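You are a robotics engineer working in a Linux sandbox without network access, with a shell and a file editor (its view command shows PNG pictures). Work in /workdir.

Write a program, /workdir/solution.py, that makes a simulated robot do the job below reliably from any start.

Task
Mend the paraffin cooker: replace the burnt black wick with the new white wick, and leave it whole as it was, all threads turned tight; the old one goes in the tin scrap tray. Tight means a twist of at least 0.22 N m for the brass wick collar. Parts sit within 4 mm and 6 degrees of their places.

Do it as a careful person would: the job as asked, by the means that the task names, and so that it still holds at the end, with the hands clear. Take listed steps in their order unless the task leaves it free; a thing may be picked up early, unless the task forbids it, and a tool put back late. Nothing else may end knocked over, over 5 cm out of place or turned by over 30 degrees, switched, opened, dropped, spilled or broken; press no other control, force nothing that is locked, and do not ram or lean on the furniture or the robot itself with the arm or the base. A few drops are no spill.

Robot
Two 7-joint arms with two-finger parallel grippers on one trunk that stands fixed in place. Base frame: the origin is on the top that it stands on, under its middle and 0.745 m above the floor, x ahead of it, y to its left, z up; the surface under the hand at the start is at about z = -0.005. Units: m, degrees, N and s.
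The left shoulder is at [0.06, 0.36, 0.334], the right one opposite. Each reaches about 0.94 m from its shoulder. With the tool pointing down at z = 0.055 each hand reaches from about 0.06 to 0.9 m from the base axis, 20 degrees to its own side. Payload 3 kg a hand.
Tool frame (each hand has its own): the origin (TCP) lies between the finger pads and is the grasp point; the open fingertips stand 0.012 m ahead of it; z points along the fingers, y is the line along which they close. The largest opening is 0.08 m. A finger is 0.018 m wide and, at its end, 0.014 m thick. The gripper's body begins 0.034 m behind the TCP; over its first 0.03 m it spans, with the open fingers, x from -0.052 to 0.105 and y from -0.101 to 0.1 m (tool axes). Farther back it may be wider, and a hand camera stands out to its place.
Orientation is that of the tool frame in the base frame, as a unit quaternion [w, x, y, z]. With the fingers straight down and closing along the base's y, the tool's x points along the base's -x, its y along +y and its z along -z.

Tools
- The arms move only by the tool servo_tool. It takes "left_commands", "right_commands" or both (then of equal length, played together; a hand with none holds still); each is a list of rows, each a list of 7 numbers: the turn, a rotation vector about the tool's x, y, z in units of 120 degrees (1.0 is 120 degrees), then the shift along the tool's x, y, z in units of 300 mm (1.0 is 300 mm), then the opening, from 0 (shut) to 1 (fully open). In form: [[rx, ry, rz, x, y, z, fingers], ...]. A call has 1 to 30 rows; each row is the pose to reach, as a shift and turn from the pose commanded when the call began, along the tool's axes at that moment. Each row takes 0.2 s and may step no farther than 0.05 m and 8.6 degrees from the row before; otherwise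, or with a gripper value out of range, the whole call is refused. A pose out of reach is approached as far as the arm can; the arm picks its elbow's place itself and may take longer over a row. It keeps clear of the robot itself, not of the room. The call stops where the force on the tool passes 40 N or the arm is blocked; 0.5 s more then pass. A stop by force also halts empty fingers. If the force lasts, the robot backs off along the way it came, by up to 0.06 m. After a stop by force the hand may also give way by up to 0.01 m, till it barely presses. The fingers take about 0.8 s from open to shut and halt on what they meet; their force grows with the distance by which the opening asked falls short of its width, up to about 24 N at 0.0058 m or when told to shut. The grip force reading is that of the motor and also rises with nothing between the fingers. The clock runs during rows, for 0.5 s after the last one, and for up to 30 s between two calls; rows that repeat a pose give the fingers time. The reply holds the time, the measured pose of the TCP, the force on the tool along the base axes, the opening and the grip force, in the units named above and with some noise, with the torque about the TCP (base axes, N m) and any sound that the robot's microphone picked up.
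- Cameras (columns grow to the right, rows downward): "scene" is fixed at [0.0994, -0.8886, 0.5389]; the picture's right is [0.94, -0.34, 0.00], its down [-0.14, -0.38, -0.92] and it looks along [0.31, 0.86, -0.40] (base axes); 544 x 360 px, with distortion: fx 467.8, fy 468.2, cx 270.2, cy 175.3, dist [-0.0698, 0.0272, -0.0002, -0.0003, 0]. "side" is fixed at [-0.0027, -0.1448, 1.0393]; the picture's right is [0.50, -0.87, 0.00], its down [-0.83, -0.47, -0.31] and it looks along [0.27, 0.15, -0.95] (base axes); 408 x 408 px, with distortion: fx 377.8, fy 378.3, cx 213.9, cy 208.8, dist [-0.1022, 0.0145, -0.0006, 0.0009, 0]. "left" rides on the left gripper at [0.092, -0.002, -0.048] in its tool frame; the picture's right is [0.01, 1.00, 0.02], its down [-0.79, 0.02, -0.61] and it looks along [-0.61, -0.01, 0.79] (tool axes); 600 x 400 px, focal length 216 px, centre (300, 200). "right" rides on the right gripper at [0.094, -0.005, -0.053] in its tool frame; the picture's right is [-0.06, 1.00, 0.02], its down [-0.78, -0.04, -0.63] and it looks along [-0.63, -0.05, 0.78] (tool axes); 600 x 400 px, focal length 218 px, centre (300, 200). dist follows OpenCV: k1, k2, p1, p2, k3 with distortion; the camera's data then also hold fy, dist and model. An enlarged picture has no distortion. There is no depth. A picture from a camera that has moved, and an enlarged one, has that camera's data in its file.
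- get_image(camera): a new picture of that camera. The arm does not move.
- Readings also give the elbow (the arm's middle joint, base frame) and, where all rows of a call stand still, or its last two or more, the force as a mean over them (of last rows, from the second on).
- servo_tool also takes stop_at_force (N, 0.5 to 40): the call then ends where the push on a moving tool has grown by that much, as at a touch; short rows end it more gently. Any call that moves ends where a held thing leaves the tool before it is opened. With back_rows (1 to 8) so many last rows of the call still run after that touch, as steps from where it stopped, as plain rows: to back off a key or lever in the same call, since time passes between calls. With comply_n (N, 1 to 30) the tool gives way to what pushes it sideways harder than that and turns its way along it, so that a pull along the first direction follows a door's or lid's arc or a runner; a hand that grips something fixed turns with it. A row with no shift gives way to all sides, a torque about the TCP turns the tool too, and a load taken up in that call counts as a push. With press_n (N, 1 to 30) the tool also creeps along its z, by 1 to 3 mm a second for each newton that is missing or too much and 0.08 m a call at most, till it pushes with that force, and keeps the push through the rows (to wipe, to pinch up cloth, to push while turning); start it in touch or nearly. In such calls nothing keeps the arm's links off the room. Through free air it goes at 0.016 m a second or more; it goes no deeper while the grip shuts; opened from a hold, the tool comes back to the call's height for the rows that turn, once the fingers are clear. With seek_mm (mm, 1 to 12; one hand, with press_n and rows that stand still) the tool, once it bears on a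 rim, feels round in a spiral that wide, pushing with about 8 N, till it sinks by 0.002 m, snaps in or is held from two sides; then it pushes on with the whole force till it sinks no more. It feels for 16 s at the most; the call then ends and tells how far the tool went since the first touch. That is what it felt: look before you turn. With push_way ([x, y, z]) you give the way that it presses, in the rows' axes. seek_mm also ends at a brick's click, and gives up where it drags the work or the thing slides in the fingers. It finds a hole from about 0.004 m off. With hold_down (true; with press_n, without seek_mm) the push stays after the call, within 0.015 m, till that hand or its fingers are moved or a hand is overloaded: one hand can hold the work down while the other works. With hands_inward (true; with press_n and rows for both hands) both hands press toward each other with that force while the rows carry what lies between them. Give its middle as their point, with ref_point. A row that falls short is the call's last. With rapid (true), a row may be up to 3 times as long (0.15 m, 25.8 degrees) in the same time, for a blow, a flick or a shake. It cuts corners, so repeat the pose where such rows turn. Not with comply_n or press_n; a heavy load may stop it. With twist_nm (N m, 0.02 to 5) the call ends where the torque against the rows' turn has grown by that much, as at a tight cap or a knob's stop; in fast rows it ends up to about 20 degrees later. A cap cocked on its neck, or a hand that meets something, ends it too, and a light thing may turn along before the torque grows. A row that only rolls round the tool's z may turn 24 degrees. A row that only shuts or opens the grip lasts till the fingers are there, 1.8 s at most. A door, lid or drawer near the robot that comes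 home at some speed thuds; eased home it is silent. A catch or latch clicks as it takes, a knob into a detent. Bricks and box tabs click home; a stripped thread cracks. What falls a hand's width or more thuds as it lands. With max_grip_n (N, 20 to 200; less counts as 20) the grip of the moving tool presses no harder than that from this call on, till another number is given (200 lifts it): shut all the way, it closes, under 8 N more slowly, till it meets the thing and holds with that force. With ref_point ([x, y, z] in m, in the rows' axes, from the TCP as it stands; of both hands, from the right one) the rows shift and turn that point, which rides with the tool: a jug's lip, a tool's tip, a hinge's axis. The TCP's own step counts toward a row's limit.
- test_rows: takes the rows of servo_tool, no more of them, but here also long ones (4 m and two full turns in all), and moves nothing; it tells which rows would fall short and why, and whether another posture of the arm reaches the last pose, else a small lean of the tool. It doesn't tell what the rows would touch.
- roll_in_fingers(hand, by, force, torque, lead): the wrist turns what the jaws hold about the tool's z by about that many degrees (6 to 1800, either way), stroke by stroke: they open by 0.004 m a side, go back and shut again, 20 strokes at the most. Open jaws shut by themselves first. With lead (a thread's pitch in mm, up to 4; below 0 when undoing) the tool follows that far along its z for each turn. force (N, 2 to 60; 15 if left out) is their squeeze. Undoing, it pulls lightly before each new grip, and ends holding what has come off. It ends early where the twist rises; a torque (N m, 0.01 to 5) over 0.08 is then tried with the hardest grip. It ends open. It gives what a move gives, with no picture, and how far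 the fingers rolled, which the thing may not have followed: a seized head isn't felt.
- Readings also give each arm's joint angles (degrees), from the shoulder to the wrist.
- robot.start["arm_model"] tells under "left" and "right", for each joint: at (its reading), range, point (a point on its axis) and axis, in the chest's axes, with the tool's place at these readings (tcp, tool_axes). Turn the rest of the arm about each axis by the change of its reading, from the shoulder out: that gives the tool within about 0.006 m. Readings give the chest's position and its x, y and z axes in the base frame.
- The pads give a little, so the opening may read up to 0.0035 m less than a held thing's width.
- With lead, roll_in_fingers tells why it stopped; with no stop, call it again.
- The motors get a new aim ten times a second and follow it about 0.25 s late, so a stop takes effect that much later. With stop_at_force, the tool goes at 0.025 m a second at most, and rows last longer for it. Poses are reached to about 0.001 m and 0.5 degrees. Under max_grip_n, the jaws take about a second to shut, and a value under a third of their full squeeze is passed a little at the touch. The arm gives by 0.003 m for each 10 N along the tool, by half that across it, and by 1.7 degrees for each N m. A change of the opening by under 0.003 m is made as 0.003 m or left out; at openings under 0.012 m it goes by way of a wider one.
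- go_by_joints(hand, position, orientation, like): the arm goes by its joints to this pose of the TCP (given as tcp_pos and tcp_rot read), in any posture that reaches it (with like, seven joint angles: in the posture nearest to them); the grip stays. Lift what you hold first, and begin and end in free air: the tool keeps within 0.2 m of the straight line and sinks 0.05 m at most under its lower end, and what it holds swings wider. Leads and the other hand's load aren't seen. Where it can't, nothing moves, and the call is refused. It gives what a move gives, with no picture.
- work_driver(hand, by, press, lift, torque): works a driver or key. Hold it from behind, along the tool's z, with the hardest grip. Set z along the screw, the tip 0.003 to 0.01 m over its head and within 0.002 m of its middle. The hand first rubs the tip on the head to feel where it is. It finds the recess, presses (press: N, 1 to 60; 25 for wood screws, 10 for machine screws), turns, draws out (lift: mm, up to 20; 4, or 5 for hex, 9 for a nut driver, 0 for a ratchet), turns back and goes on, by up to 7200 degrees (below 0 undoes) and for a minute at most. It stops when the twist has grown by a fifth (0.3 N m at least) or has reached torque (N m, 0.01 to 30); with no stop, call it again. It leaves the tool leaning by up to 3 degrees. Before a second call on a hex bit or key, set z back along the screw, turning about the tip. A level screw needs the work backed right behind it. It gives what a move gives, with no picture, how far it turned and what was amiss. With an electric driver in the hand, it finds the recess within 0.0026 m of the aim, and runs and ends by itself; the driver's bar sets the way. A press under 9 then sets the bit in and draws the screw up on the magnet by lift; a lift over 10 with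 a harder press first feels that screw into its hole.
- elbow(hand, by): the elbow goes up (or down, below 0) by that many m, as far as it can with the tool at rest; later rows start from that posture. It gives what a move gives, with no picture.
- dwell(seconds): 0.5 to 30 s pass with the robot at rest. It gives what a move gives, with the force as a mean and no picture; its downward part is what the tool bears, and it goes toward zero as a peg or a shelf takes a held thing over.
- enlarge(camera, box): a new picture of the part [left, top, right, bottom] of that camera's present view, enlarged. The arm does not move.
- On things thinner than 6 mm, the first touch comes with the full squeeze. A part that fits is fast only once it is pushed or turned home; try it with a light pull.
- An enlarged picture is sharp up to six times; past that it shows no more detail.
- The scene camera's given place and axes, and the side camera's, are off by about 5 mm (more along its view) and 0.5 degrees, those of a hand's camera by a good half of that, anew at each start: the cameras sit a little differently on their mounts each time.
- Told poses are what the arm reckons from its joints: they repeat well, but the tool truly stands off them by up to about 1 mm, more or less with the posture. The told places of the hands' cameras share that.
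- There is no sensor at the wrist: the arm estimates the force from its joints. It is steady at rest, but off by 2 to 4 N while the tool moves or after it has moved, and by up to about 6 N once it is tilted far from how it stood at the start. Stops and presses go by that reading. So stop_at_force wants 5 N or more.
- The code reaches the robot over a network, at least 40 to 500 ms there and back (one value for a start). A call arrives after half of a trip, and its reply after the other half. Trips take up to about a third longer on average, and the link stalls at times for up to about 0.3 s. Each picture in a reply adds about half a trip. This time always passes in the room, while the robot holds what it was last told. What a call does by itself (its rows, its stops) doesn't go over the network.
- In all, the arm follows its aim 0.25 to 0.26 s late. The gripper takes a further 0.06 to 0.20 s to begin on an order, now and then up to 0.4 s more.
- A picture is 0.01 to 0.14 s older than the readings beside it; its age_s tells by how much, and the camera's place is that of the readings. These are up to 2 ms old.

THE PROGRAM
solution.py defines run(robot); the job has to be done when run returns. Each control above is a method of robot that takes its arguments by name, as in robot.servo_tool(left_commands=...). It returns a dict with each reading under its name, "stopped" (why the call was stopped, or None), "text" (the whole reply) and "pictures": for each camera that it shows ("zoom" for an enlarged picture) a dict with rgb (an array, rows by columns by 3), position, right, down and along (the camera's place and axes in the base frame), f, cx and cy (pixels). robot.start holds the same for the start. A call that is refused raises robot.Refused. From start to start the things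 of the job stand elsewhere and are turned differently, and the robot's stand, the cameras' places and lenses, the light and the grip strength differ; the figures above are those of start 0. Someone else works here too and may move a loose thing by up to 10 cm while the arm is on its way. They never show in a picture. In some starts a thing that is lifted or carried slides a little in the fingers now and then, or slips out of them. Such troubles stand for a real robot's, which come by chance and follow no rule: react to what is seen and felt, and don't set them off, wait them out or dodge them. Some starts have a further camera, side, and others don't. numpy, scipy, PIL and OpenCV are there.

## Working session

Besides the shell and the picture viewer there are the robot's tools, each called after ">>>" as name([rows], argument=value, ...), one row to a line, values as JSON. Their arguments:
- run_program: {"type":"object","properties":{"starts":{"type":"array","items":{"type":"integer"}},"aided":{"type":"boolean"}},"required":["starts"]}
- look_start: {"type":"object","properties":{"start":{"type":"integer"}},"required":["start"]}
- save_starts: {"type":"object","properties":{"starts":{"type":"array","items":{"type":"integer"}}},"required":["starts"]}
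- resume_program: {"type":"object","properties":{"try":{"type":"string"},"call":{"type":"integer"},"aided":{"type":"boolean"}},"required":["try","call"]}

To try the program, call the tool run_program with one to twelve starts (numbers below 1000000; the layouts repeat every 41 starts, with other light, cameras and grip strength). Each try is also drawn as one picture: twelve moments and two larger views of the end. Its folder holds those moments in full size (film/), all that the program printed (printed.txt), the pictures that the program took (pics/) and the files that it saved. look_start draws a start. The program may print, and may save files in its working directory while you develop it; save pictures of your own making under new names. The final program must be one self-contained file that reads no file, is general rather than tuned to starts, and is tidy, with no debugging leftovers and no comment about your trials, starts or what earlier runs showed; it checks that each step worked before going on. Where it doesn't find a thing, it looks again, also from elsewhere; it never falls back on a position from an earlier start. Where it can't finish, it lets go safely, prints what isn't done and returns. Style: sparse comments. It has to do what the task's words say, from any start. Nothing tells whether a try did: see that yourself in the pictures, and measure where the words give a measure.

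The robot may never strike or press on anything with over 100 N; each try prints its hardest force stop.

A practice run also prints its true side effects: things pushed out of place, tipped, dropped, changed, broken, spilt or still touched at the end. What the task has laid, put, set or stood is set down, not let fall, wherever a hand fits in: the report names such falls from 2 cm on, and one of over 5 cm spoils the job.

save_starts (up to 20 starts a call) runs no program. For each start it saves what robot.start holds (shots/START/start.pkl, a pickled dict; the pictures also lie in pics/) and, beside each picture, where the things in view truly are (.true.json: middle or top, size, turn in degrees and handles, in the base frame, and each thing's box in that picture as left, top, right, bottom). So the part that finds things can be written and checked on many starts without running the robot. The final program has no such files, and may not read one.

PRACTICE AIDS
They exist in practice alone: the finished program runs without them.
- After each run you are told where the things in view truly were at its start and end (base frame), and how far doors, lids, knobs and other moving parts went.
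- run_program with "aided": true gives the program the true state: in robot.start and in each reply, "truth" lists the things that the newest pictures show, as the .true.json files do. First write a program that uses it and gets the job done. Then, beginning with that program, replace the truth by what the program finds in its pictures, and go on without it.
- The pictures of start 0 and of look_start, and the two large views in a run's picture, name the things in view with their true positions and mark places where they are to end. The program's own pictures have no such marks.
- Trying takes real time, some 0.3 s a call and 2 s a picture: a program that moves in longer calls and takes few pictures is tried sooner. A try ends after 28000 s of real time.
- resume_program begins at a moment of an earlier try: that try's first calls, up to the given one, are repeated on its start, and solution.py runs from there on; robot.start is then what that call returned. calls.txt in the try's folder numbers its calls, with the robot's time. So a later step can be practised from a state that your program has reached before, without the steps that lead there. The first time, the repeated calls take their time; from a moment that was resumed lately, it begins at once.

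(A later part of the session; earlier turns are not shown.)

```bash
cd /workdir && ls && cat mk.sh && wc -l src/* dev/* && cat src/a_geom.py src/b_models.py
```

```text
__pycache__
dev
mk.sh
mont.py
pics
runs
shots
solution.py
src
start0
top.py
tr.py
v
#!/bin/bash
cd /workdir
if [ "$1" = final ]; then cat src/*.py | grep -v '#dev' > solution.py; else cat src/*.py dev/log.py "$@" > solution.py; fi
python3 -m py_compile solution.py && wc -l solution.py; python3 -m pyflakes solution.py 2>/dev/null | head
   140 src/a_geom.py
   297 src/b_models.py
   208 src/c_vision.py
   150 src/d_arm.py
   137 src/e_find.py
   178 src/f_plan.py
   340 src/g_job.py
    26 dev/dv.py
    26 dev/e1.py
    21 dev/e2.py
    53 dev/e3.py
     6 dev/e4.py
    45 dev/e5.py
    28 dev/e6.py
    27 dev/e7.py
    10 dev/f1.py
    37 dev/f2.py
     2 dev/fix15.npy
    29 dev/geo.py
    25 dev/lay.py
    80 dev/lib0.py
    72 dev/log.py
    43 dev/m1.py
    39 dev/m2.py
    44 dev/m3.py
    33 dev/p1.py
    20 dev/p2.py
    25 dev/p3.py
    89 dev/plan1.py
    19 dev/s1.py
  2249 total
"""Mend the paraffin cooker: take it apart, swap the wick and build it up again.

Things are found by fitting solid models to the edges in the hand cameras' pictures.
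Poses are 4x4 matrices in the base frame; models are in mm at scale 1.
"""
import copy
import functools
import itertools

import cv2
import numpy as np
from scipy import ndimage
from scipy.spatial.transform import Rotation

UP = np.array([0.0, 0.0, 1.0])
WIDE = 0.08
TOP = -0.005
LEAD = 0.00175
OVERHANG = (0.2, 0.0, 0.1)  # how far an arm may pass the table's right, far and left edges


class Trouble(Exception):
    """A step can't be done."""


    """A step went otherwise than planned; the argument, if any, is a thing to look for."""


class Lost(Again):
    """The part isn't in the fingers."""


# ---------------------------------------------------------------- geometry

def rot(axis, degrees):
    c, s = np.cos(np.radians(degrees)), np.sin(np.radians(degrees))
    i, j = {"x": (1, 2), "y": (2, 0), "z": (0, 1)}[axis]
    T = np.eye(4)
    T[i, i], T[i, j], T[j, i], T[j, j] = c, -s, s, c
    return T


def shift(x=0.0, y=0.0, z=0.0):
    T = np.eye(4)
    T[:3, 3] = x, y, z
    return T


def turn(vector):
    T = np.eye(4)
    T[:3, :3] = cv2.Rodrigues(np.radians(np.asarray(vector, float)))[0]
    return T


def turn_of(T):
    return Rotation.from_matrix(T[..., :3, :3]).as_rotvec(degrees=True)


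def about(point, T):
    return shift(*point) @ T @ shift(*-np.asarray(point))


def inv(T):
    return np.linalg.inv(T)


def apply(T, points):
    return np.asarray(points, float) @ T[:3, :3].T + T[:3, 3]


def norm(v):
    return np.linalg.norm(v, axis=-1)


def dot(a, b):
    return (a * b).sum(-1)


def apart(A, B):
    """How far two poses differ, a degree counting as a millimetre."""
    return norm((A - B)[:3, 3]) + norm(turn_of(inv(A) @ B)) / 1000


def unit(v):
    return v / np.maximum(norm(v), 1e-12)[..., None]


def wrap(angle, period=360.0):
    return (angle + period / 2) % period - period / 2


def bearing(v):
    return float(np.degrees(np.arctan2(v[1], v[0])))


def way(degrees):
    a = np.radians(degrees)
    return np.stack([np.cos(a), np.sin(a), 0 * a], -1)


def tilt(T):
    return float(np.degrees(np.arccos(np.clip(T[2, 2], -1, 1))))


def levelled(T):
    """The same pose with its z axis swung upright about its origin."""
    axis = np.cross(T[:3, 2], UP)
    axis = unit(axis) if norm(axis) > 1e-6 else T[:3, 0]
    return about(T[:3, 3], turn(axis * tilt(T))) @ T


def raised(T, height):
    return shift(z=max(height - T[2, 3], 0)) @ T


def grid(*axes):
    return np.stack(np.meshgrid(*axes, indexing="ij"), -1).reshape(-1, len(axes))


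def span(reach, step):
    n = int(np.ceil(reach / step - 1e-9))
    return np.arange(-n, n + 1) * step


def shifts(offsets):
    moves = np.tile(np.eye(4), (len(offsets), 1, 1))
    moves[:, :offsets.shape[1], 3] = offsets
    return moves


def place(poses, points):
    """The points at each of many poses."""
    return points @ np.swapaxes(poses[..., :3, :3], -1, -2) + poses[..., None, :3, 3]


def thinned(points, pace):
    return points[np.unique(np.round(points / pace), axis=0, return_index=True)[1]]


# ---------------------------------------------------------------- models

class Shape:
    """Upright rings (r_in, r_out, z0, z1[, x, y]), boxes (pose, half sizes) and rods (a, b, r).

    marks (r, z) add or take away circular edges; lines (a, b), if given, are the only edges.
    """

    def __init__(self, rings=(), boxes=(), rods=(), marks=(), lines=(), pace=2.5):
        self.rings = [tuple(r) + (0.0, 0.0)[:6 - len(r)] for r in rings]
        self.boxes = [(T, inv(T), np.array(half, float)) for T, half in boxes]
        self.rods = [(np.array(a, float), np.array(b, float), r) for a, b, r in rods]
        self.pace = pace
        edges, circles = [np.zeros((0, 6))], {(r, z, 0.0, 0.0) for r, z in marks}
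        for r_in, r_out, z0, z1, x, y in self.rings:
            circles ^= {(r, z, x, y) for r in (r_in, r_out) if r for z in (z0, z1)}
        for r, z, x, y in sorted(circles):
            a = np.linspace(0, 360, int(np.clip(6.3 * r / pace, 16, 110)), endpoint=False)
            edges.append(np.hstack([r * way(a) + [x, y, z], way(a + 90)]))
        if not lines:
            lines = [apply(T, pair) for T, _, half in self.boxes
                     for pair in itertools.combinations(grid(*[(-h, h) for h in half]), 2)
                     if np.count_nonzero(pair[0] - pair[1]) == 1]
        self.edges = np.vstack(edges + [self.line(*np.array(pair, float)) for pair in lines])

    def line(self, a, b):
        n = int(norm(b - a) / self.pace) - 1
        t = (np.arange(n)[:, None] + 1) / max(n + 1, 1)
        return np.hstack([a + t * (b - a), np.tile(unit(b - a), (len(t), 1))])

    def outline(self, eye):
        """Points and tangents of the edges and silhouettes, as seen from eye."""
        found = [self.edges]
        for _, r, z0, z1, x, y in self.rings:
            to_eye = eye[:2] - [x, y]
            if norm(to_eye) > 1.3 * r:
                for side in (-1, 1):
                    p = r * way(bearing(to_eye) + side * np.degrees(np.arccos(r / norm(to_eye))))
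                    found.append(self.line(p + [x, y, z0], p + [x, y, z1]))
        for a, b, r in self.rods:
            line, aside = self.line(a, b), np.r_[r * unit(np.cross(b - a, eye - a)), 0, 0, 0]
            found += [line + aside, line - aside]
        return np.vstack(found)

    def hides(self, points, eye, skin=0.3):
        """Which of the lines from points to eye run through the shape."""
        d = eye - points
        d = np.where(np.abs(d) < 1e-9, 1e-9, d)
        hit = np.zeros(len(points), bool)
        flat = dot(d[:, :2], d[:, :2])
        for r_in, r_out, z0, z1, x, y in self.rings:
            q = points[:, :2] - [x, y]
            middle = -dot(q, d[:, :2]) / flat
            miss = dot(q, q) - middle ** 2 * flat
            outer = np.sqrt(np.maximum((r_out - skin) ** 2 - miss, 0) / flat)
            inner = np.sqrt(np.maximum((r_in + skin) ** 2 - miss, 0) / flat) * (r_in > 0)
            ta, tb = (z0 + skin - points[:, 2]) / d[:, 2], (z1 - skin - points[:, 2]) / d[:, 2]
            lo = np.maximum(np.maximum(np.minimum(ta, tb), middle - outer), 0)
            hi = np.minimum(np.minimum(np.maximum(ta, tb), middle + outer), 1)
            hit |= (lo < hi) & ((lo < middle - inner) | (hi > middle + inner))
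        for _, back, half in self.boxes:
            q, e = apply(back, points), d @ back[:3, :3].T
            e = np.where(np.abs(e) < 1e-9, 1e-9, e)
            ta, tb = (skin - half - q) / e, (half - skin - q) / e
            hit |= np.maximum(np.minimum(ta, tb).max(1), 0) < np.minimum(np.maximum(ta, tb).min(1), 1)
        for a, b, r in self.rods:
            e, w = b - a, a - points
            de, dd, we, wd = d @ e, dot(d, d), w @ e, dot(w, d)
            det = np.maximum(dd * (e @ e) - de ** 2, 1e-9)
            t, s = (wd * (e @ e) - we * de) / det, (wd * de - we * dd) / det
            miss = norm(w + s[:, None] * e - t[:, None] * d)
            hit |= (miss < r - skin) & (t > 0) & (t < 1) & (abs(s - 0.5) < 0.53)
        return hit

    def gap(self, points):
        """The distance of points from the shape, below zero inside."""
        def outside(*over):
            return np.sqrt(sum(np.maximum(v, 0) ** 2 for v in over)) + np.minimum(np.max(over, 0), 0)

        gaps = []
        for r_in, r_out, z0, z1, x, y in self.rings:
            r, z = np.hypot(points[:, 0] - x, points[:, 1] - y), points[:, 2]
            gaps.append(outside(np.maximum(r - r_out, (r_in or -r_out) - r), np.maximum(z - z1, z0 - z)))
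        for _, back, half in self.boxes:
            gaps.append(outside(*(abs(apply(back, points)) - half).T))
        for a, b, r in self.rods:
            t = np.clip((points - a) @ (b - a) / dot(b - a, b - a), 0, 1)
            gaps.append(norm(points - a - t[:, None] * (b - a)) - r)
        return np.min(gaps, 0)

    def surface(self, pace):
        """Points spread over the outside."""
        def steps(a, b):
            return np.linspace(a, b, int(np.ceil(np.linalg.norm(b - a) / pace)) + 1)

        found = []
        for _, r, z0, z1, x, y in self.rings:
            found += [r * way(np.arange(0, 360, 15 if r > 30 else 30)) + [x, y, z] for z in steps(z0, z1)]
        for T, _, half in self.boxes:
            points = grid(*[steps(-h, h) for h in half])
            found.append(apply(T, points[np.any(abs(points) == half, 1)]))
        for a, b, r in self.rods:
            found += [steps(a, b) + r * side for side in (-UP, unit((a + b) * [1, 1, 0]))]
        return np.vstack(found)

    def skin(self):
        return self.surface(6 * self.pace)


class Group:
    """Shapes fixed to each other; members are (shape, pose in mm)."""

    def __init__(self, members):
        self.members = [(shape, T, inv(T)) for shape, T in members]
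        self.skin = np.vstack([apply(T, shape.skin) for shape, T in members])

    def outline(self, eye):
        found = [(shape.outline(apply(back, eye)), T) for shape, T, back in self.members]
        return np.vstack([np.hstack([apply(T, e[:, :3]), e[:, 3:] @ T[:3, :3].T]) for e, T in found])

    def hides(self, points, eye):
        return np.any([shape.hides(apply(back, points), apply(back, eye)) for shape, _, back in self.members], 0)


class Body:
    """A shape in the room. It looks the same in so many folds of a turn; 0 is round."""

    def __init__(self, shape, pose=np.eye(4), scale=1.0, folds=1):
        self.shape, self.pose, self.scale, self.folds = shape, pose, scale, folds

    def at(self, pose):
        moved = copy.copy(self)
        moved.pose = pose
        return moved

    def world(self, points):
        return apply(self.pose, np.asarray(points) * self.scale / 1000)

    def local(self, points):
        return apply(inv(self.pose), points) * 1000 / self.scale

    def hides(self, points, eye):
        return self.shape.hides(self.local(points), self.local(eye))

    @property
    def skin(self):
        return self.world(self.shape.skin)

    @property
    def middle(self):
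        return self.world(UP * self.shape.skin[:, 2].max() / 2)

    def gap(self, points, most=0.1):
        """Distances of points from the body, cut off at most."""
        q, k = self.local(points), self.scale / 1000
        slack = most / k + max([r for _, _, r in self.shape.rods], default=0)
        near = np.all((q > self.shape.skin.min(0) - slack) & (q < self.shape.skin.max(0) + slack), -1)
        gaps = np.full(near.shape, most)
        gaps[near] = np.minimum(self.shape.gap(q[near]) * k, most)
        return gaps


def joined(first, *rest):
    """Bodies of one scale as a single body with the first one's pose."""
    members = [(body.shape, inv(first.pose) @ body.pose) for body in (first, *rest)]
    for _, T in members:
        T[:3, 3] *= 1000 / first.scale
    return Body(Group(members), first.pose, first.scale)


def block(x0, x1, y0, y1, z0, z1, frame=np.eye(4)):
    return (frame @ shift((x0 + x1) / 2, (y0 + y1) / 2, (z0 + z1) / 2),
            (abs(x1 - x0) / 2, abs(y1 - y0) / 2, abs(z1 - z0) / 2))


def fins(count, r0, r1, thick, z0, z1):
    return [block(r0, r1, -thick / 2, thick / 2, z0, z1, rot("z", 360 * k / count)) for k in range(count)]


def hoop(r, z, wire):
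    return [(r * way(a) + z * UP, r * way(a + 22.5) + z * UP, wire) for a in np.arange(0, 360, 22.5)]


def fingers(width, spare=0.0):
    w, e = width * 500, spare
    return [box for s in (-1, 1) for box in (
        block(-9 - e, 9 + e, s * (w - e / 3), s * (w + 14 + e), -9, 12 + e),
        block(-10.5 - e, 10.5 + e, s * (w + 3), s * (w + 27 + e), -40, -7 + 3 * e))]


def hand_shape(width):
    """What of the hand its own camera sees."""
    return Shape(boxes=[block(-52, 35, -101, 101, -100, -33), *fingers(width, 1.5)], pace=50)


@functools.lru_cache(maxsize=None)
def hand_points(width):
    return np.vstack([thinned(HAND.skin, 9), thinned(Shape(boxes=fingers(width), pace=50).surface(11), 4)]) / 1000


HAND = Shape(boxes=[block(-33, 33, -103, 103, -110, -34), block(-52, -33, -25, 25, -90, -36),
                    block(33, 75, -8, 8, -100, -58), block(75, 113, -16, 16, -80, -37),
                    block(-36, 36, -92, -54, -152, -115)], pace=3.2)
PADS = Shape(boxes=fingers(WIDE), pace=1, lines=[np.array(line) * [1, s, 1] for s in (-1, 1) for line in (
    [(9, 49.15, -5.7), (9, 49.15, 9.5)], [(9, 54.2, -5.7), (9, 54.2, 9.5)], [(9, 40, 9.5), (9, 54.2, 9.5)],
    [(9, 40, -5.7), (9, 49.15, -5.7)], [(-9, 40, -5.15), (-9, 49.15, -5.15)])])
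COOKER = Shape([(0, 99.4, 0, 48.2), (92, 99.4, 48.2, 57.1), (33.7, 37.8, 74.8, 141.4), (0, 27.8, 74.8, 147.5),
                (78, 83, 164, 168.5)], marks=[(99.4, 0)])
FACE = rot("x", 60)
LEAFLET = Shape(
    boxes=[block(-210, 210, 0, 305, -4, 0, FACE), block(-210, 210, 100, 195, 0, 160)],
    lines=[apply(FACE, [(-210, y, 0), (210, y, 0)]) for y in (0, 96, 186, 274, 305)]
    + [apply(FACE, [(x, y, 0), (x, 274, 0)]) for x, y in ((-210, 0), (-101, 96), (0, 0), (101, 96), (210, 0))],
    pace=9)
TRAY = Shape(
    boxes=[block(-58, 58, -48, 48, 0, 3), block(-58, -55, -48, 48, 0, 24), block(55, 58, -48, 48, 0, 24),
           block(-58, 58, -48, -45, 0, 24), block(-58, 58, 45, 48, 0, 24)],
    lines=[line for s in (-1, 1) for line in (
        [(-48, 47 * s, 24), (48, 47 * s, 24)], [(57 * s, -38, 24), (57 * s, 38, 24)],
        [(-48, 48 * s, 4), (48, 48 * s, 4)], [(58 * s, -38, 4), (58 * s, 38, 4)])])
TANK = Shape([(0, 99.4, 0, 48.2), (92, 99.4, 48.2, 57.1), (0, 23.6, 48.2, 57.1), (12.2, 15.4, 57.1, 89.5)],
             marks=[(99.4, 0)])
FITTINGS = Shape([(0, 12.4, 48.2, 60.2, 45.5, -45.5)], rods=[((79, -79, 34), (85.5, -85.5, 34), 13)])
STAND = Shape(boxes=fins(4, 17.5, 93.4, 3.4, 120.3, 134.7), pace=4,
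              rods=hoop(81.4, 118.1, 2.4) + hoop(89, 3.6, 2.7)
              + [(89 * way(a) + 3.6 * UP, 80.7 * way(a) + 118.1 * UP, 2.4) for a in range(0, 360, 90)])
STAND_HULL = Shape([(0, 93, 0, 134.7)])
SPREADER = Shape([(0, 13.5, 0, 7.6), (0, 27.8, 7.6, 10.4), (0, 7.5, 10.4, 23.8)], pace=1.8)
CASING = Shape([(33.7, 37.8, 0, 66.6)], fins(2, 37.6, 63.5, 6, 44, 63.4))
OUTER = Shape([(22.6, 40.8, 0, 3), (22.6, 33.1, 3, 9.6), (22.6, 26.3, 9.6, 70.4)],
              marks=[(26.3, 13), (26.3, 66.5)])
INNER = Shape([(0, 11.3, 0, 9), (14.5, 18.4, 9, 64.2)], marks=[(18.4, 14.5), (18.4, 60.4)], pace=2)
COLLAR = Shape([(24.3, 27.6, 0, 9), (22.1, 27.6, 9, 19.9)])
WICK = Shape([(16, 23.4, 0, 2.4), (16, 20.7, 2.4, 19.7), (16.2, 21, 19.7, 30.2)], marks=[(20.7, 19.7), (16.2, 19.7)],
             pace=2)
MOUNTS = Shape(
    [(0, 53, -20, 70)] + [(0, r, -20, z, 60, y) for y in (-360, 360) for r, z in ((76, 70), (62, 270))],
    [block(-110, 54, -28, 28, 70, 108)] + [block(-110, x, y - 97, y + 97, -20, z)
                                           for y in (-360, 360) for x, z in ((157, 2), (70, 60))],
    [((-15, 0, 110), (-150, 0, 800), 22)], pace=20)


class Part(Body):
    """A part of the cooker. In mm: its foot's height when seated, the lift that frees it, how much
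    of that is a snug fit, how low the fingertips go, the width gripped and how far out from its axis."""

    def __init__(self, name, shape, seat, lift, snug, tips, thick, out=0.0, folds=0):
        super().__init__(shape, shift(z=-1), folds=folds)
        self.name, self.seat, self.lift, self.snug = name, seat, lift, snug
        self.tips, self.thick, self.out = tips, thick, out
        self.seated, self.yaw = True, 0.0

    def metres(self, mm):
        return mm * self.scale / 1000

    @property
    def radius(self):
        return self.metres(norm(self.shape.skin[:, :2]).max())

    @property
    def opening(self):
        return round(self.metres(self.thick) + (0.011 if self.shape in (COLLAR, WICK) else 0.016), 3)

    def rise(self, from_seat=False):
        """The lift that takes the open fingers clear of it, and it clear of its seat."""
        return self.metres(max(self.shape.skin[:, 2].max() - self.tips, self.lift * from_seat)) + 0.022

    @property
    def solid(self):
        return Body(STAND_HULL, self.pose, self.scale) if self.shape is STAND else self

    def grips(self):
        """Tool poses in the part's axes, and what speaks against each."""
        skin, found = self.metres(self.shape.skin), []
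        pitches = [0] if self.shape is COLLAR else np.arange(-14, 50, 7)
        for yaw, pitch, out in itertools.product(range(0, 360, 360 // (self.folds or 24)), pitches,
                                                 {self.out, -self.out}):
            height = self.metres(self.tips) + way(pitch) @ [0.012, 0.009, 0]
            grip = rot("z", yaw) @ shift(-self.metres(out), 0, height) @ facing(0, pitch)
            if Body(HAND, grip).gap(skin).min() > 0.003:
                found.append((grip, (pitch / 75) ** 2 + max(-pitch, 0) / 25 + 0.4 * (out < 0)))
        return [np.array(column) for column in zip(*found)]


def cooker_parts():
    """From the top down, and then the new wick."""
    return [Part("pot stand", STAND, 48.2, 113, 9, 117, 3.4, out=30, folds=4),
            Part("flame spreader", SPREADER, 137.1, 8, 8, 12, 15),
            Part("casing", CASING, 74.8, 70, 7, 43, 6, out=53, folds=2),
            Part("outer sleeve", OUTER, 71.9, 73, 16, 44, 52.6),
            Part("inner sleeve", INNER, 80.6, 9, 9, 36, 36.8),
            Part("collar", COLLAR, 51.8, 38, 36, 2.5, 55.2),
            Part("burnt wick", WICK, 57.1, 33, 33, 12, 41.4),
            Part("new wick", WICK, 57.1, 33, 33, 10, 41.4)]
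```

```bash
cd /workdir && cat src/c_vision.py src/d_arm.py
```

```text
# ---------------------------------------------------------------- vision

def sample(image, uv):
    """Bilinear values at picture points of any shape; zero outside."""
    flat = np.clip(uv.reshape(-1, 2) - 0.5, -9, 9999).astype(np.float32)
    n = len(flat)
    flat = np.pad(flat, ((0, -n % 1024 + 1024 * (n == 0)), (0, 0))).reshape(-1, 1024, 2)
    values = cv2.remap(image, flat, None, cv2.INTER_LINEAR)
    return values.reshape(-1, *image.shape[2:])[:n].reshape(uv.shape[:-1] + image.shape[2:])


class View:
    """A hand camera's picture. fix, shared with the arm, shifts and turns the camera about the TCP."""

    def __init__(self, picture, hand, fix):
        self.rgb = picture["rgb"]
        self.f, self.centre = picture["f"], np.array([picture["cx"], picture["cy"]])
        told = np.eye(4)
        told[:3] = np.stack([picture[k] for k in ("right", "down", "along", "position")], 1)
        self.hand, self.fix, self.mount = hand, fix, inv(hand.pose) @ told
        self.tone = np.log(cv2.GaussianBlur(self.rgb.astype(np.float32), (0, 0), 1.0) + 25)
        self.grain = float(np.median(norm(np.gradient(self.tone, axis=1)))) + 0.001
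        self.fields = {}

    @property
    def pose(self):
        return self.hand.pose @ shift(*self.fix[:3]) @ turn(self.fix[3:]) @ self.mount

    @property
    def eye(self):
        return self.pose[:3, 3]

    def project(self, points):
        q = apply(inv(self.pose), points)
        return self.centre + self.f * q[..., :2] / np.maximum(q[..., 2:], 1e-3)

    def rays(self, uv):
        q = (uv - self.centre) / self.f
        return unit(np.concatenate([q, np.ones_like(q[..., :1])], -1) @ self.pose[:3, :3].T)

    def pixels(self, length, point):
        return self.f * length / max(apply(inv(self.pose), point)[2], 0.03)

    def shows(self, points, others=()):
        uv = self.project(points)
        seen = np.all((uv > 3) & (uv < np.array(self.rgb.shape[1::-1]) - 3), -1)
        for body in others:
            seen[seen] = ~body.hides(points[seen], self.eye)
        return seen

    def uncovered(self, others=(), level=0.0):
        """At a quarter of the picture's size: 1 where the table's plane would show."""
        rows, columns = self.rgb.shape[:2]
        rays = self.rays(grid(np.arange(2, rows, 4), np.arange(2, columns, 4))[:, ::-1])
        points = self.eye + rays * (level - self.eye[2]) / np.minimum(rays[:, 2:], -0.1)
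        mask = self.shows(points, (self.hand, *others)).reshape(len(range(2, rows, 4)), -1)
        return ndimage.binary_erosion(mask).astype(np.float32)

    def open(self):
        return self.uncovered()

    def outline(self, body, others=(), framed=True):
        """The body's visible edge points (its own axes) and their normals in the picture."""
        edges = body.shape.outline(body.local(self.eye))
        points = body.world(edges[:, :3])
        covers = () if body.shape is PADS else (body, self.hand, *others)
        edges = edges[self.shows(points, covers) if framed else ~body.hides(points, self.eye)]
        return edges, self.normals(body.world(edges[:, :3]), body.world(edges[:, :3] + edges[:, 3:]))[1]

    def normals(self, points, onward):
        uv = self.project(points)
        along = unit(self.project(onward) - uv)
        return uv, along[..., ::-1] * [-1, 1]

    def field(self, blur):
        """Edge direction as a doubled angle, of length near 1 on a clear edge."""
        level = int(np.clip(np.round(2 * np.log2(max(blur, 0.7))), -1, 8))
        if level not in self.fields:
            sigma = 2 ** (level / 2)
            gy, gx = np.gradient(self.tone, axis=(0, 1))
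            xx, yy, xy = (gx * gx).sum(2), (gy * gy).sum(2), (gx * gy).sum(2)
            field = np.dstack([xx - yy, 2 * xy]) / (xx + yy + (4 * self.grain) ** 2)[..., None]
            field = cv2.GaussianBlur(field, (0, 0), sigma) * np.hypot(1, sigma / 1.6)
            self.fields[level] = (field / np.maximum(norm(field), 1)[..., None]).astype(np.float32)
        return self.fields[level]

    def agreement(self, uv, normals, blur):
        field = sample(self.field(blur), uv)
        nx, ny = normals[..., 0], normals[..., 1]
        return field[..., 0] * (nx * nx - ny * ny) + field[..., 1] * 2 * nx * ny

    def edges_near(self, uv, normals, reach):
        """The likeliest edge along each normal, and how far to trust it."""
        steps = np.arange(-np.ceil(2 * reach) - 2, np.ceil(2 * reach) + 3)
        line = uv[:, None] + steps[:, None] * normals[:, None]
        along = normals[:, None, ::-1] * [-1, 1]
        profile = sum(sample(self.tone, line + k * along) for k in (-2, 0, 2)) / 3
        slope = norm(profile[:, 2:] - profile[:, :-2]) / 2
        slope[np.any(profile[..., 0] < 3, 1)] = 0
        a, b, c = slope[:, :-2], slope[:, 1:-1], slope[:, 2:]
        clear = b ** 2 / (b ** 2 + (3 * self.grain) ** 2)
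        worth = (b > a) * (b >= c) * clear * np.sqrt(b) * np.exp(-0.5 * (steps[2:-2] / reach) ** 2)
        i, k = np.arange(len(uv)), worth.argmax(1)
        a, b, c = a[i, k], b[i, k], c[i, k]
        offset = steps[2:-2][k] + np.clip(0.5 * (c - a) / np.maximum(2 * b - a - c, 1e-6), -0.5, 0.5)
        return uv + offset[:, None] * normals, clear[i, k] * (worth[i, k] > 0)


def pair_edges(view, bodies, others, reach):
    """Per body: model points, normals, the picture's edge points and their weights."""
    pairs = []
    for body in bodies:
        edges, normals = view.outline(body, [b for b in (*bodies, *others) if b is not body])
        points = body.world(edges[:, :3])
        width = max(view.pixels(reach, points.mean(0)), 1.2) if len(points) else 1.2
        pairs.append((edges[:, :3], normals, *view.edges_near(view.project(points), normals, width), width))
    return pairs


def solve(views, build, x, spread, pairs, rounds=3):
    """Robust least squares on paired edges; spread is the prior width of each parameter about 0."""
    def misses(x):
        bodies = build(x)
        return np.concatenate([((view.project(body.world(p[0])) - p[2]) * p[1]).sum(1)
                               for view, row in zip(views, pairs) for body, p in zip(bodies, row)])

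    trust = np.concatenate([p[3] for row in pairs for p in row])
    width = np.concatenate([np.full(len(p[3]), p[4] / 2) for row in pairs for p in row])
    for _ in range(rounds):
        r = misses(x)
        J = np.stack([(misses(x + d * 1e-3) - r) * 1e3 for d in np.diag(spread)], 1)
        w = trust / (1 + (r / width) ** 2) / (4 * width) ** 2
        x = x - spread * np.linalg.solve(J.T @ (w[:, None] * J) + np.eye(len(x)), J.T @ (w * r) + x / spread)
    build(x)
    return x


def refine(views, build, spread, others=(), reaches=(0.0015, 0.001, 0.0006, 0.0005), x=None):
    """Adjust the parameters of build(x), a list of bodies, till their edges lie on the pictures'."""
    spread = np.array(spread, float)
    x = np.zeros(len(spread)) if x is None else x
    for reach in reaches:
        bodies = build(x)
        x = solve(views, build, x, spread, [pair_edges(v, bodies, others, reach) for v in views])
    return x


def match(views, body, others=(), tolerance=0.0004):
    """The share of the body's visible outline that the pictures bear out."""
    values = []
    for view in views:
        edges, normals = view.outline(body, others)
        points = body.world(edges[:, :3])
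        if len(points):
            values.append(view.agreement(view.project(points), normals, view.pixels(tolerance, points.mean(0))))
    return float(np.concatenate(values).sum() / (sum(map(len, values)) + 5)) if values else 0.0


def match_moves(views, body, moves, tolerance, others=(), most=160):
    """match() for many small rigid moves of the body at once."""
    total, count = np.zeros(len(moves)), 5
    for view in views:
        edges, _ = view.outline(body, others)
        if not len(edges):
            continue
        edges = edges[np.linspace(0, len(edges) - 1, min(most, len(edges))).astype(int)]
        ends = np.stack([body.world(edges[:, :3]), body.world(edges[:, :3] + edges[:, 3:])])
        blur = view.pixels(tolerance, ends[0].mean(0))
        for i in range(0, len(moves), 2000):
            moved = place(moves[i:i + 2000], ends[:, None])
            total[i:i + 2000] += view.agreement(*view.normals(*moved), blur).sum(1)
        count += len(edges)
    return total / count


def best_move(views, body, moves, tolerance, others=()):
    return body.at(moves[match_moves(views, body, moves, tolerance, others).argmax()] @ body.pose)


def slide(views, body, reaches, others=(), axes=np.eye(3), finest=0.0012):
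    """The body shifted along the axes, within reaches, to where it matches best."""
    reaches = np.array(reaches, float)
    while reaches.max() > finest:
        step = np.clip(reaches.max() / 8, 0.0007, 0.005)
        body = best_move(views, body, shifts(grid(*[span(r, step) for r in reaches]) @ axes), 0.6 * step, others)
        reaches = np.minimum(reaches, 1.5 * step)
    return body


def swivel(views, body, reach, others=(), step=1.5):
    """The body turned about its own axis to where it matches best."""
    sectors = span(max(reach - 15, 0), 30)
    turns = np.array([body.pose @ rot("z", a) @ inv(body.pose) for a in span(min(reach, 15), step)])
    tries = [best_move(views, body.at(body.pose @ rot("z", a)), turns, 0.001, others) for a in sectors]
    return max(tries, key=lambda b: match(views, b, others, 0.001))


def fit(views, body, spread, others=(), frame=None, **options):
    """The body with its pose refined; spread bounds the shifts and turns along the frame's axes."""
    frame = shift(*body.middle) if frame is None else frame

    def build(x):
        return [body.at(frame @ shift(*x[:3]) @ turn(x[3:]) @ inv(frame) @ body.pose)]

    return build(refine(views, build, np.maximum(spread, 1e-7), others, **options))[0]


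# ---------------------------------------------------------------- arms

def facing(yaw, pitch=0.0):
    """Fingers down with the camera looking toward yaw; pitch raises the camera's side."""
    return rot("z", yaw) @ rot("y", 180 + pitch)


def eased(length):
    """Shares of a way of so many full-speed rows, starting and ending gently."""
    for n in itertools.count(1):
        speeds = np.minimum(np.minimum(np.arange(n), np.arange(n)[::-1]) * 0.4 + 0.2, 1)
        if speeds.sum() >= length:
            return np.cumsum(speeds) / speeds.sum()


class Arm:
    UPPER, FORE, CROOK, WRIST, HAND = 0.3266, 0.3928, 0.2116, 0.088, 0.207

    def __init__(self, robot, side, readings):
        self.robot, self.side, self.readings = robot, side, readings
        model = readings["arm_model"][side]
        self.shoulder = np.add(readings["chest position"], model["point"][0])
        self.mid_roll = np.mean(model["range"][6]) * np.sign(np.dot(model["axis"][6], model["tool_axes"][2]))
        self.aim, self.opening, self.fix = self.pose, WIDE, np.zeros(6)
        self.lens = self.call("get_image", camera=side)["pictures"][side]
        self.mount = self.view(self.lens).mount

    def call(self, name, **arguments):
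        reply = getattr(self.robot, name)(**arguments)
        self.readings.update(reply)
        return reply

    def reading(self, name):
        return np.array(self.readings[f"{self.side}_{name}"], float)

    @property
    def pose(self):
        T = shift(*self.reading("tcp_pos"))
        T[:3, :3] = Rotation.from_quat(np.roll(self.reading("tcp_rot"), -1)).as_matrix()
        return T

    @property
    def width(self):
        return float(self.reading("width"))

    def posture(self, T):
        """Elbow, wrist, the last joint's roll and the slack in reach (m) at tool poses T."""
        z = T[..., :3, 2]
        flange = T[..., :3, 3] - self.HAND * z - self.shoulder
        hinge = unit(np.cross(UP, flange))
        for _ in range(5):
            out = unit(np.cross(z, hinge))
            wrist = flange - self.WRIST * out
            far, level = norm(wrist), unit(wrist * [1, 1, 0])
            fold = np.clip((self.UPPER ** 2 + far ** 2 - self.FORE ** 2) / (2 * self.UPPER * far), -1, 1)
            rise = (np.arcsin(wrist[..., 2] / far) + np.arccos(fold))[..., None]
            elbow = self.UPPER * (level * np.cos(rise) + UP * np.sin(rise))
            side, line = np.cross(UP, level), unit(wrist - elbow)
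            fore = line * np.cos(self.CROOK) + np.cross(side, line) * np.sin(self.CROOK)
            hinge = unit(np.cross(fore, z) + 1e-6 * side)
            hinge *= np.sign(dot(hinge, side))[..., None]
        bend = np.degrees(np.arctan2(dot(np.cross(fore, z), side), dot(fore, z)))
        roll = wrap(np.degrees(np.arctan2(dot(T[..., :3, 1], out), -dot(T[..., :3, 0], out))) - self.mid_roll)
        slack = np.min([far - 0.225, 0.7 - far, (bend - 4) / 400, (150 - bend) / 400,
                        (152 - abs(roll)) / 1000, level[..., 0] + 0.5], 0)
        return elbow + self.shoulder, wrist + self.shoulder, roll, slack

    def polar(self, T):
        """Radius and bearing from the shoulder, height, unwound yaw and the tool's lean."""
        p = T[:3, 3] - self.shoulder
        upright = T @ rot("y", 180)
        yaw = bearing([upright[0, 0] + upright[1, 1], upright[1, 0] - upright[0, 1]])
        near = bearing(p) - self.posture(T)[2] - self.mid_roll
        return np.array([norm(p[:2]), bearing(p), p[2], near + wrap(yaw - near),
                         *turn_of(inv(facing(yaw)) @ T)[:2]])

    def between(self, a, b, shares, bulge=0.0):
        """Poses on the way from a to b, swinging round the shoulder."""
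        qa, qb, poses = self.polar(a), self.polar(b), []
        for t in shares:
            r, angle, z, yaw, *lean = qa + t * (qb - qa)
            place = self.shoulder + (r + bulge * np.sin(np.pi * t)) * way(angle) + z * UP
            poses.append(shift(*place) @ facing(yaw) @ turn([*lean, 0]))
        return np.array(poses)

    def bodies(self, T):
        joints = [self.shoulder, *self.posture(T)[:2], *apply(T, [(0, 0, -0.22), (0, 0, -0.12)])]
        rods = [(1000 * a, 1000 * b, r) for a, b, r in zip(joints, joints[1:], (85, 85, 70, 55))]
        return [Body(Shape(rods=rods, pace=9)), Body(HAND, T), Body(PADS, T)]

    def send(self, steps, **options):
        """Play rows of turns (degrees) and shifts (m). Returns why it stopped, if it did."""
        rows = [[*map(float, np.r_[s[:3] / 120, s[3:] / 0.3]), float(self.opening / WIDE)] for s in steps]
        stopped = self.call("servo_tool", **{f"{self.side}_commands": rows}, **options)["stopped"]
        self.aim = self.aim @ shift(*steps[-1][3:]) @ turn(steps[-1][:3])
        if stopped or apart(self.aim, self.pose) > 0.003:
            self.aim = self.pose
        if self.opening == 0 and (self.width < 0.001 or "left the tool" in (stopped or "")):
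            raise Lost
        return stopped

    def play(self, poses, **options):
        now, axes = self.pose, self.aim[:3, :3]
        stopped = self.send([np.r_[turn_of(T @ inv(now)) @ axes, (T - now)[:3, 3] @ axes] for T in poses], **options)
        return stopped or ("out of reach" if apart(self.pose, poses[-1]) > 0.008 else None)

    def move(self, goal, pace=0.036, bulge=0.0, **options):
        """Go to goal at pace metres a row. Returns why it stopped, if it did."""
        start = self.pose
        probe = self.between(start, goal, np.linspace(0, 1, 13), bulge)
        steps = inv(probe[:-1]) @ probe[1:]
        length = 12 * max(norm(steps[:, :3, 3]).max() / pace, norm(turn_of(steps)).max() / 7.8)
        legs = int(length // 27) + 1
        for leg in range(legs):
            stopped = self.play(self.between(start, goal, (leg + eased(length / legs)) / legs, bulge), **options)
            if stopped:
                return stopped

    def settle(self, goal):
        for _ in range(3):
            if apart(self.pose, goal) > 0.0005 and self.move(goal, 0.01):
                raise Again

    def roll(self, degrees, pace, rise=0.0, **options):
        """Turn clockwise about the fingers' axis at pace degrees a row."""
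        shares = np.linspace(0, 1, int(np.ceil(abs(degrees) / pace)) + 1)[1:]
        return self.send(shares[:, None] * [0, 0, degrees, 0, 0, -rise], **options)

    def jaws(self, opening):
        self.opening = min(opening, WIDE)
        self.send(np.zeros((1, 6)))

    def view(self, picture):
        return View(picture, Body(hand_shape(self.width), self.pose), self.fix)

    def look(self, points=None):
        """A picture, enlarged to frame the points."""
        if points is not None:
            size = np.array(self.lens["rgb"].shape[1::-1])
            q = apply(inv(self.pose @ self.mount), points)
            uv = [self.lens["cx"], self.lens["cy"]] + self.lens["f"] * q[:, :2] / np.maximum(q[:, 2:], 0.01)
            lo, hi = np.clip(uv.min(0) - 12, 0, size), np.clip(uv.max(0) + 12, 0, size)
            extent = size * max(((hi - lo) / size).max(), 0.2)
            if extent[0] < 0.95 * size[0]:
                lo = np.clip((lo + hi - extent) / 2, 0, size - extent)
                box = [int(v) for v in (*lo, *(lo + extent))]
                return self.view(self.call("enlarge", camera=self.side, box=box)["pictures"]["zoom"])
        return self.view(self.call("get_image", camera=self.side)["pictures"][self.side])
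```

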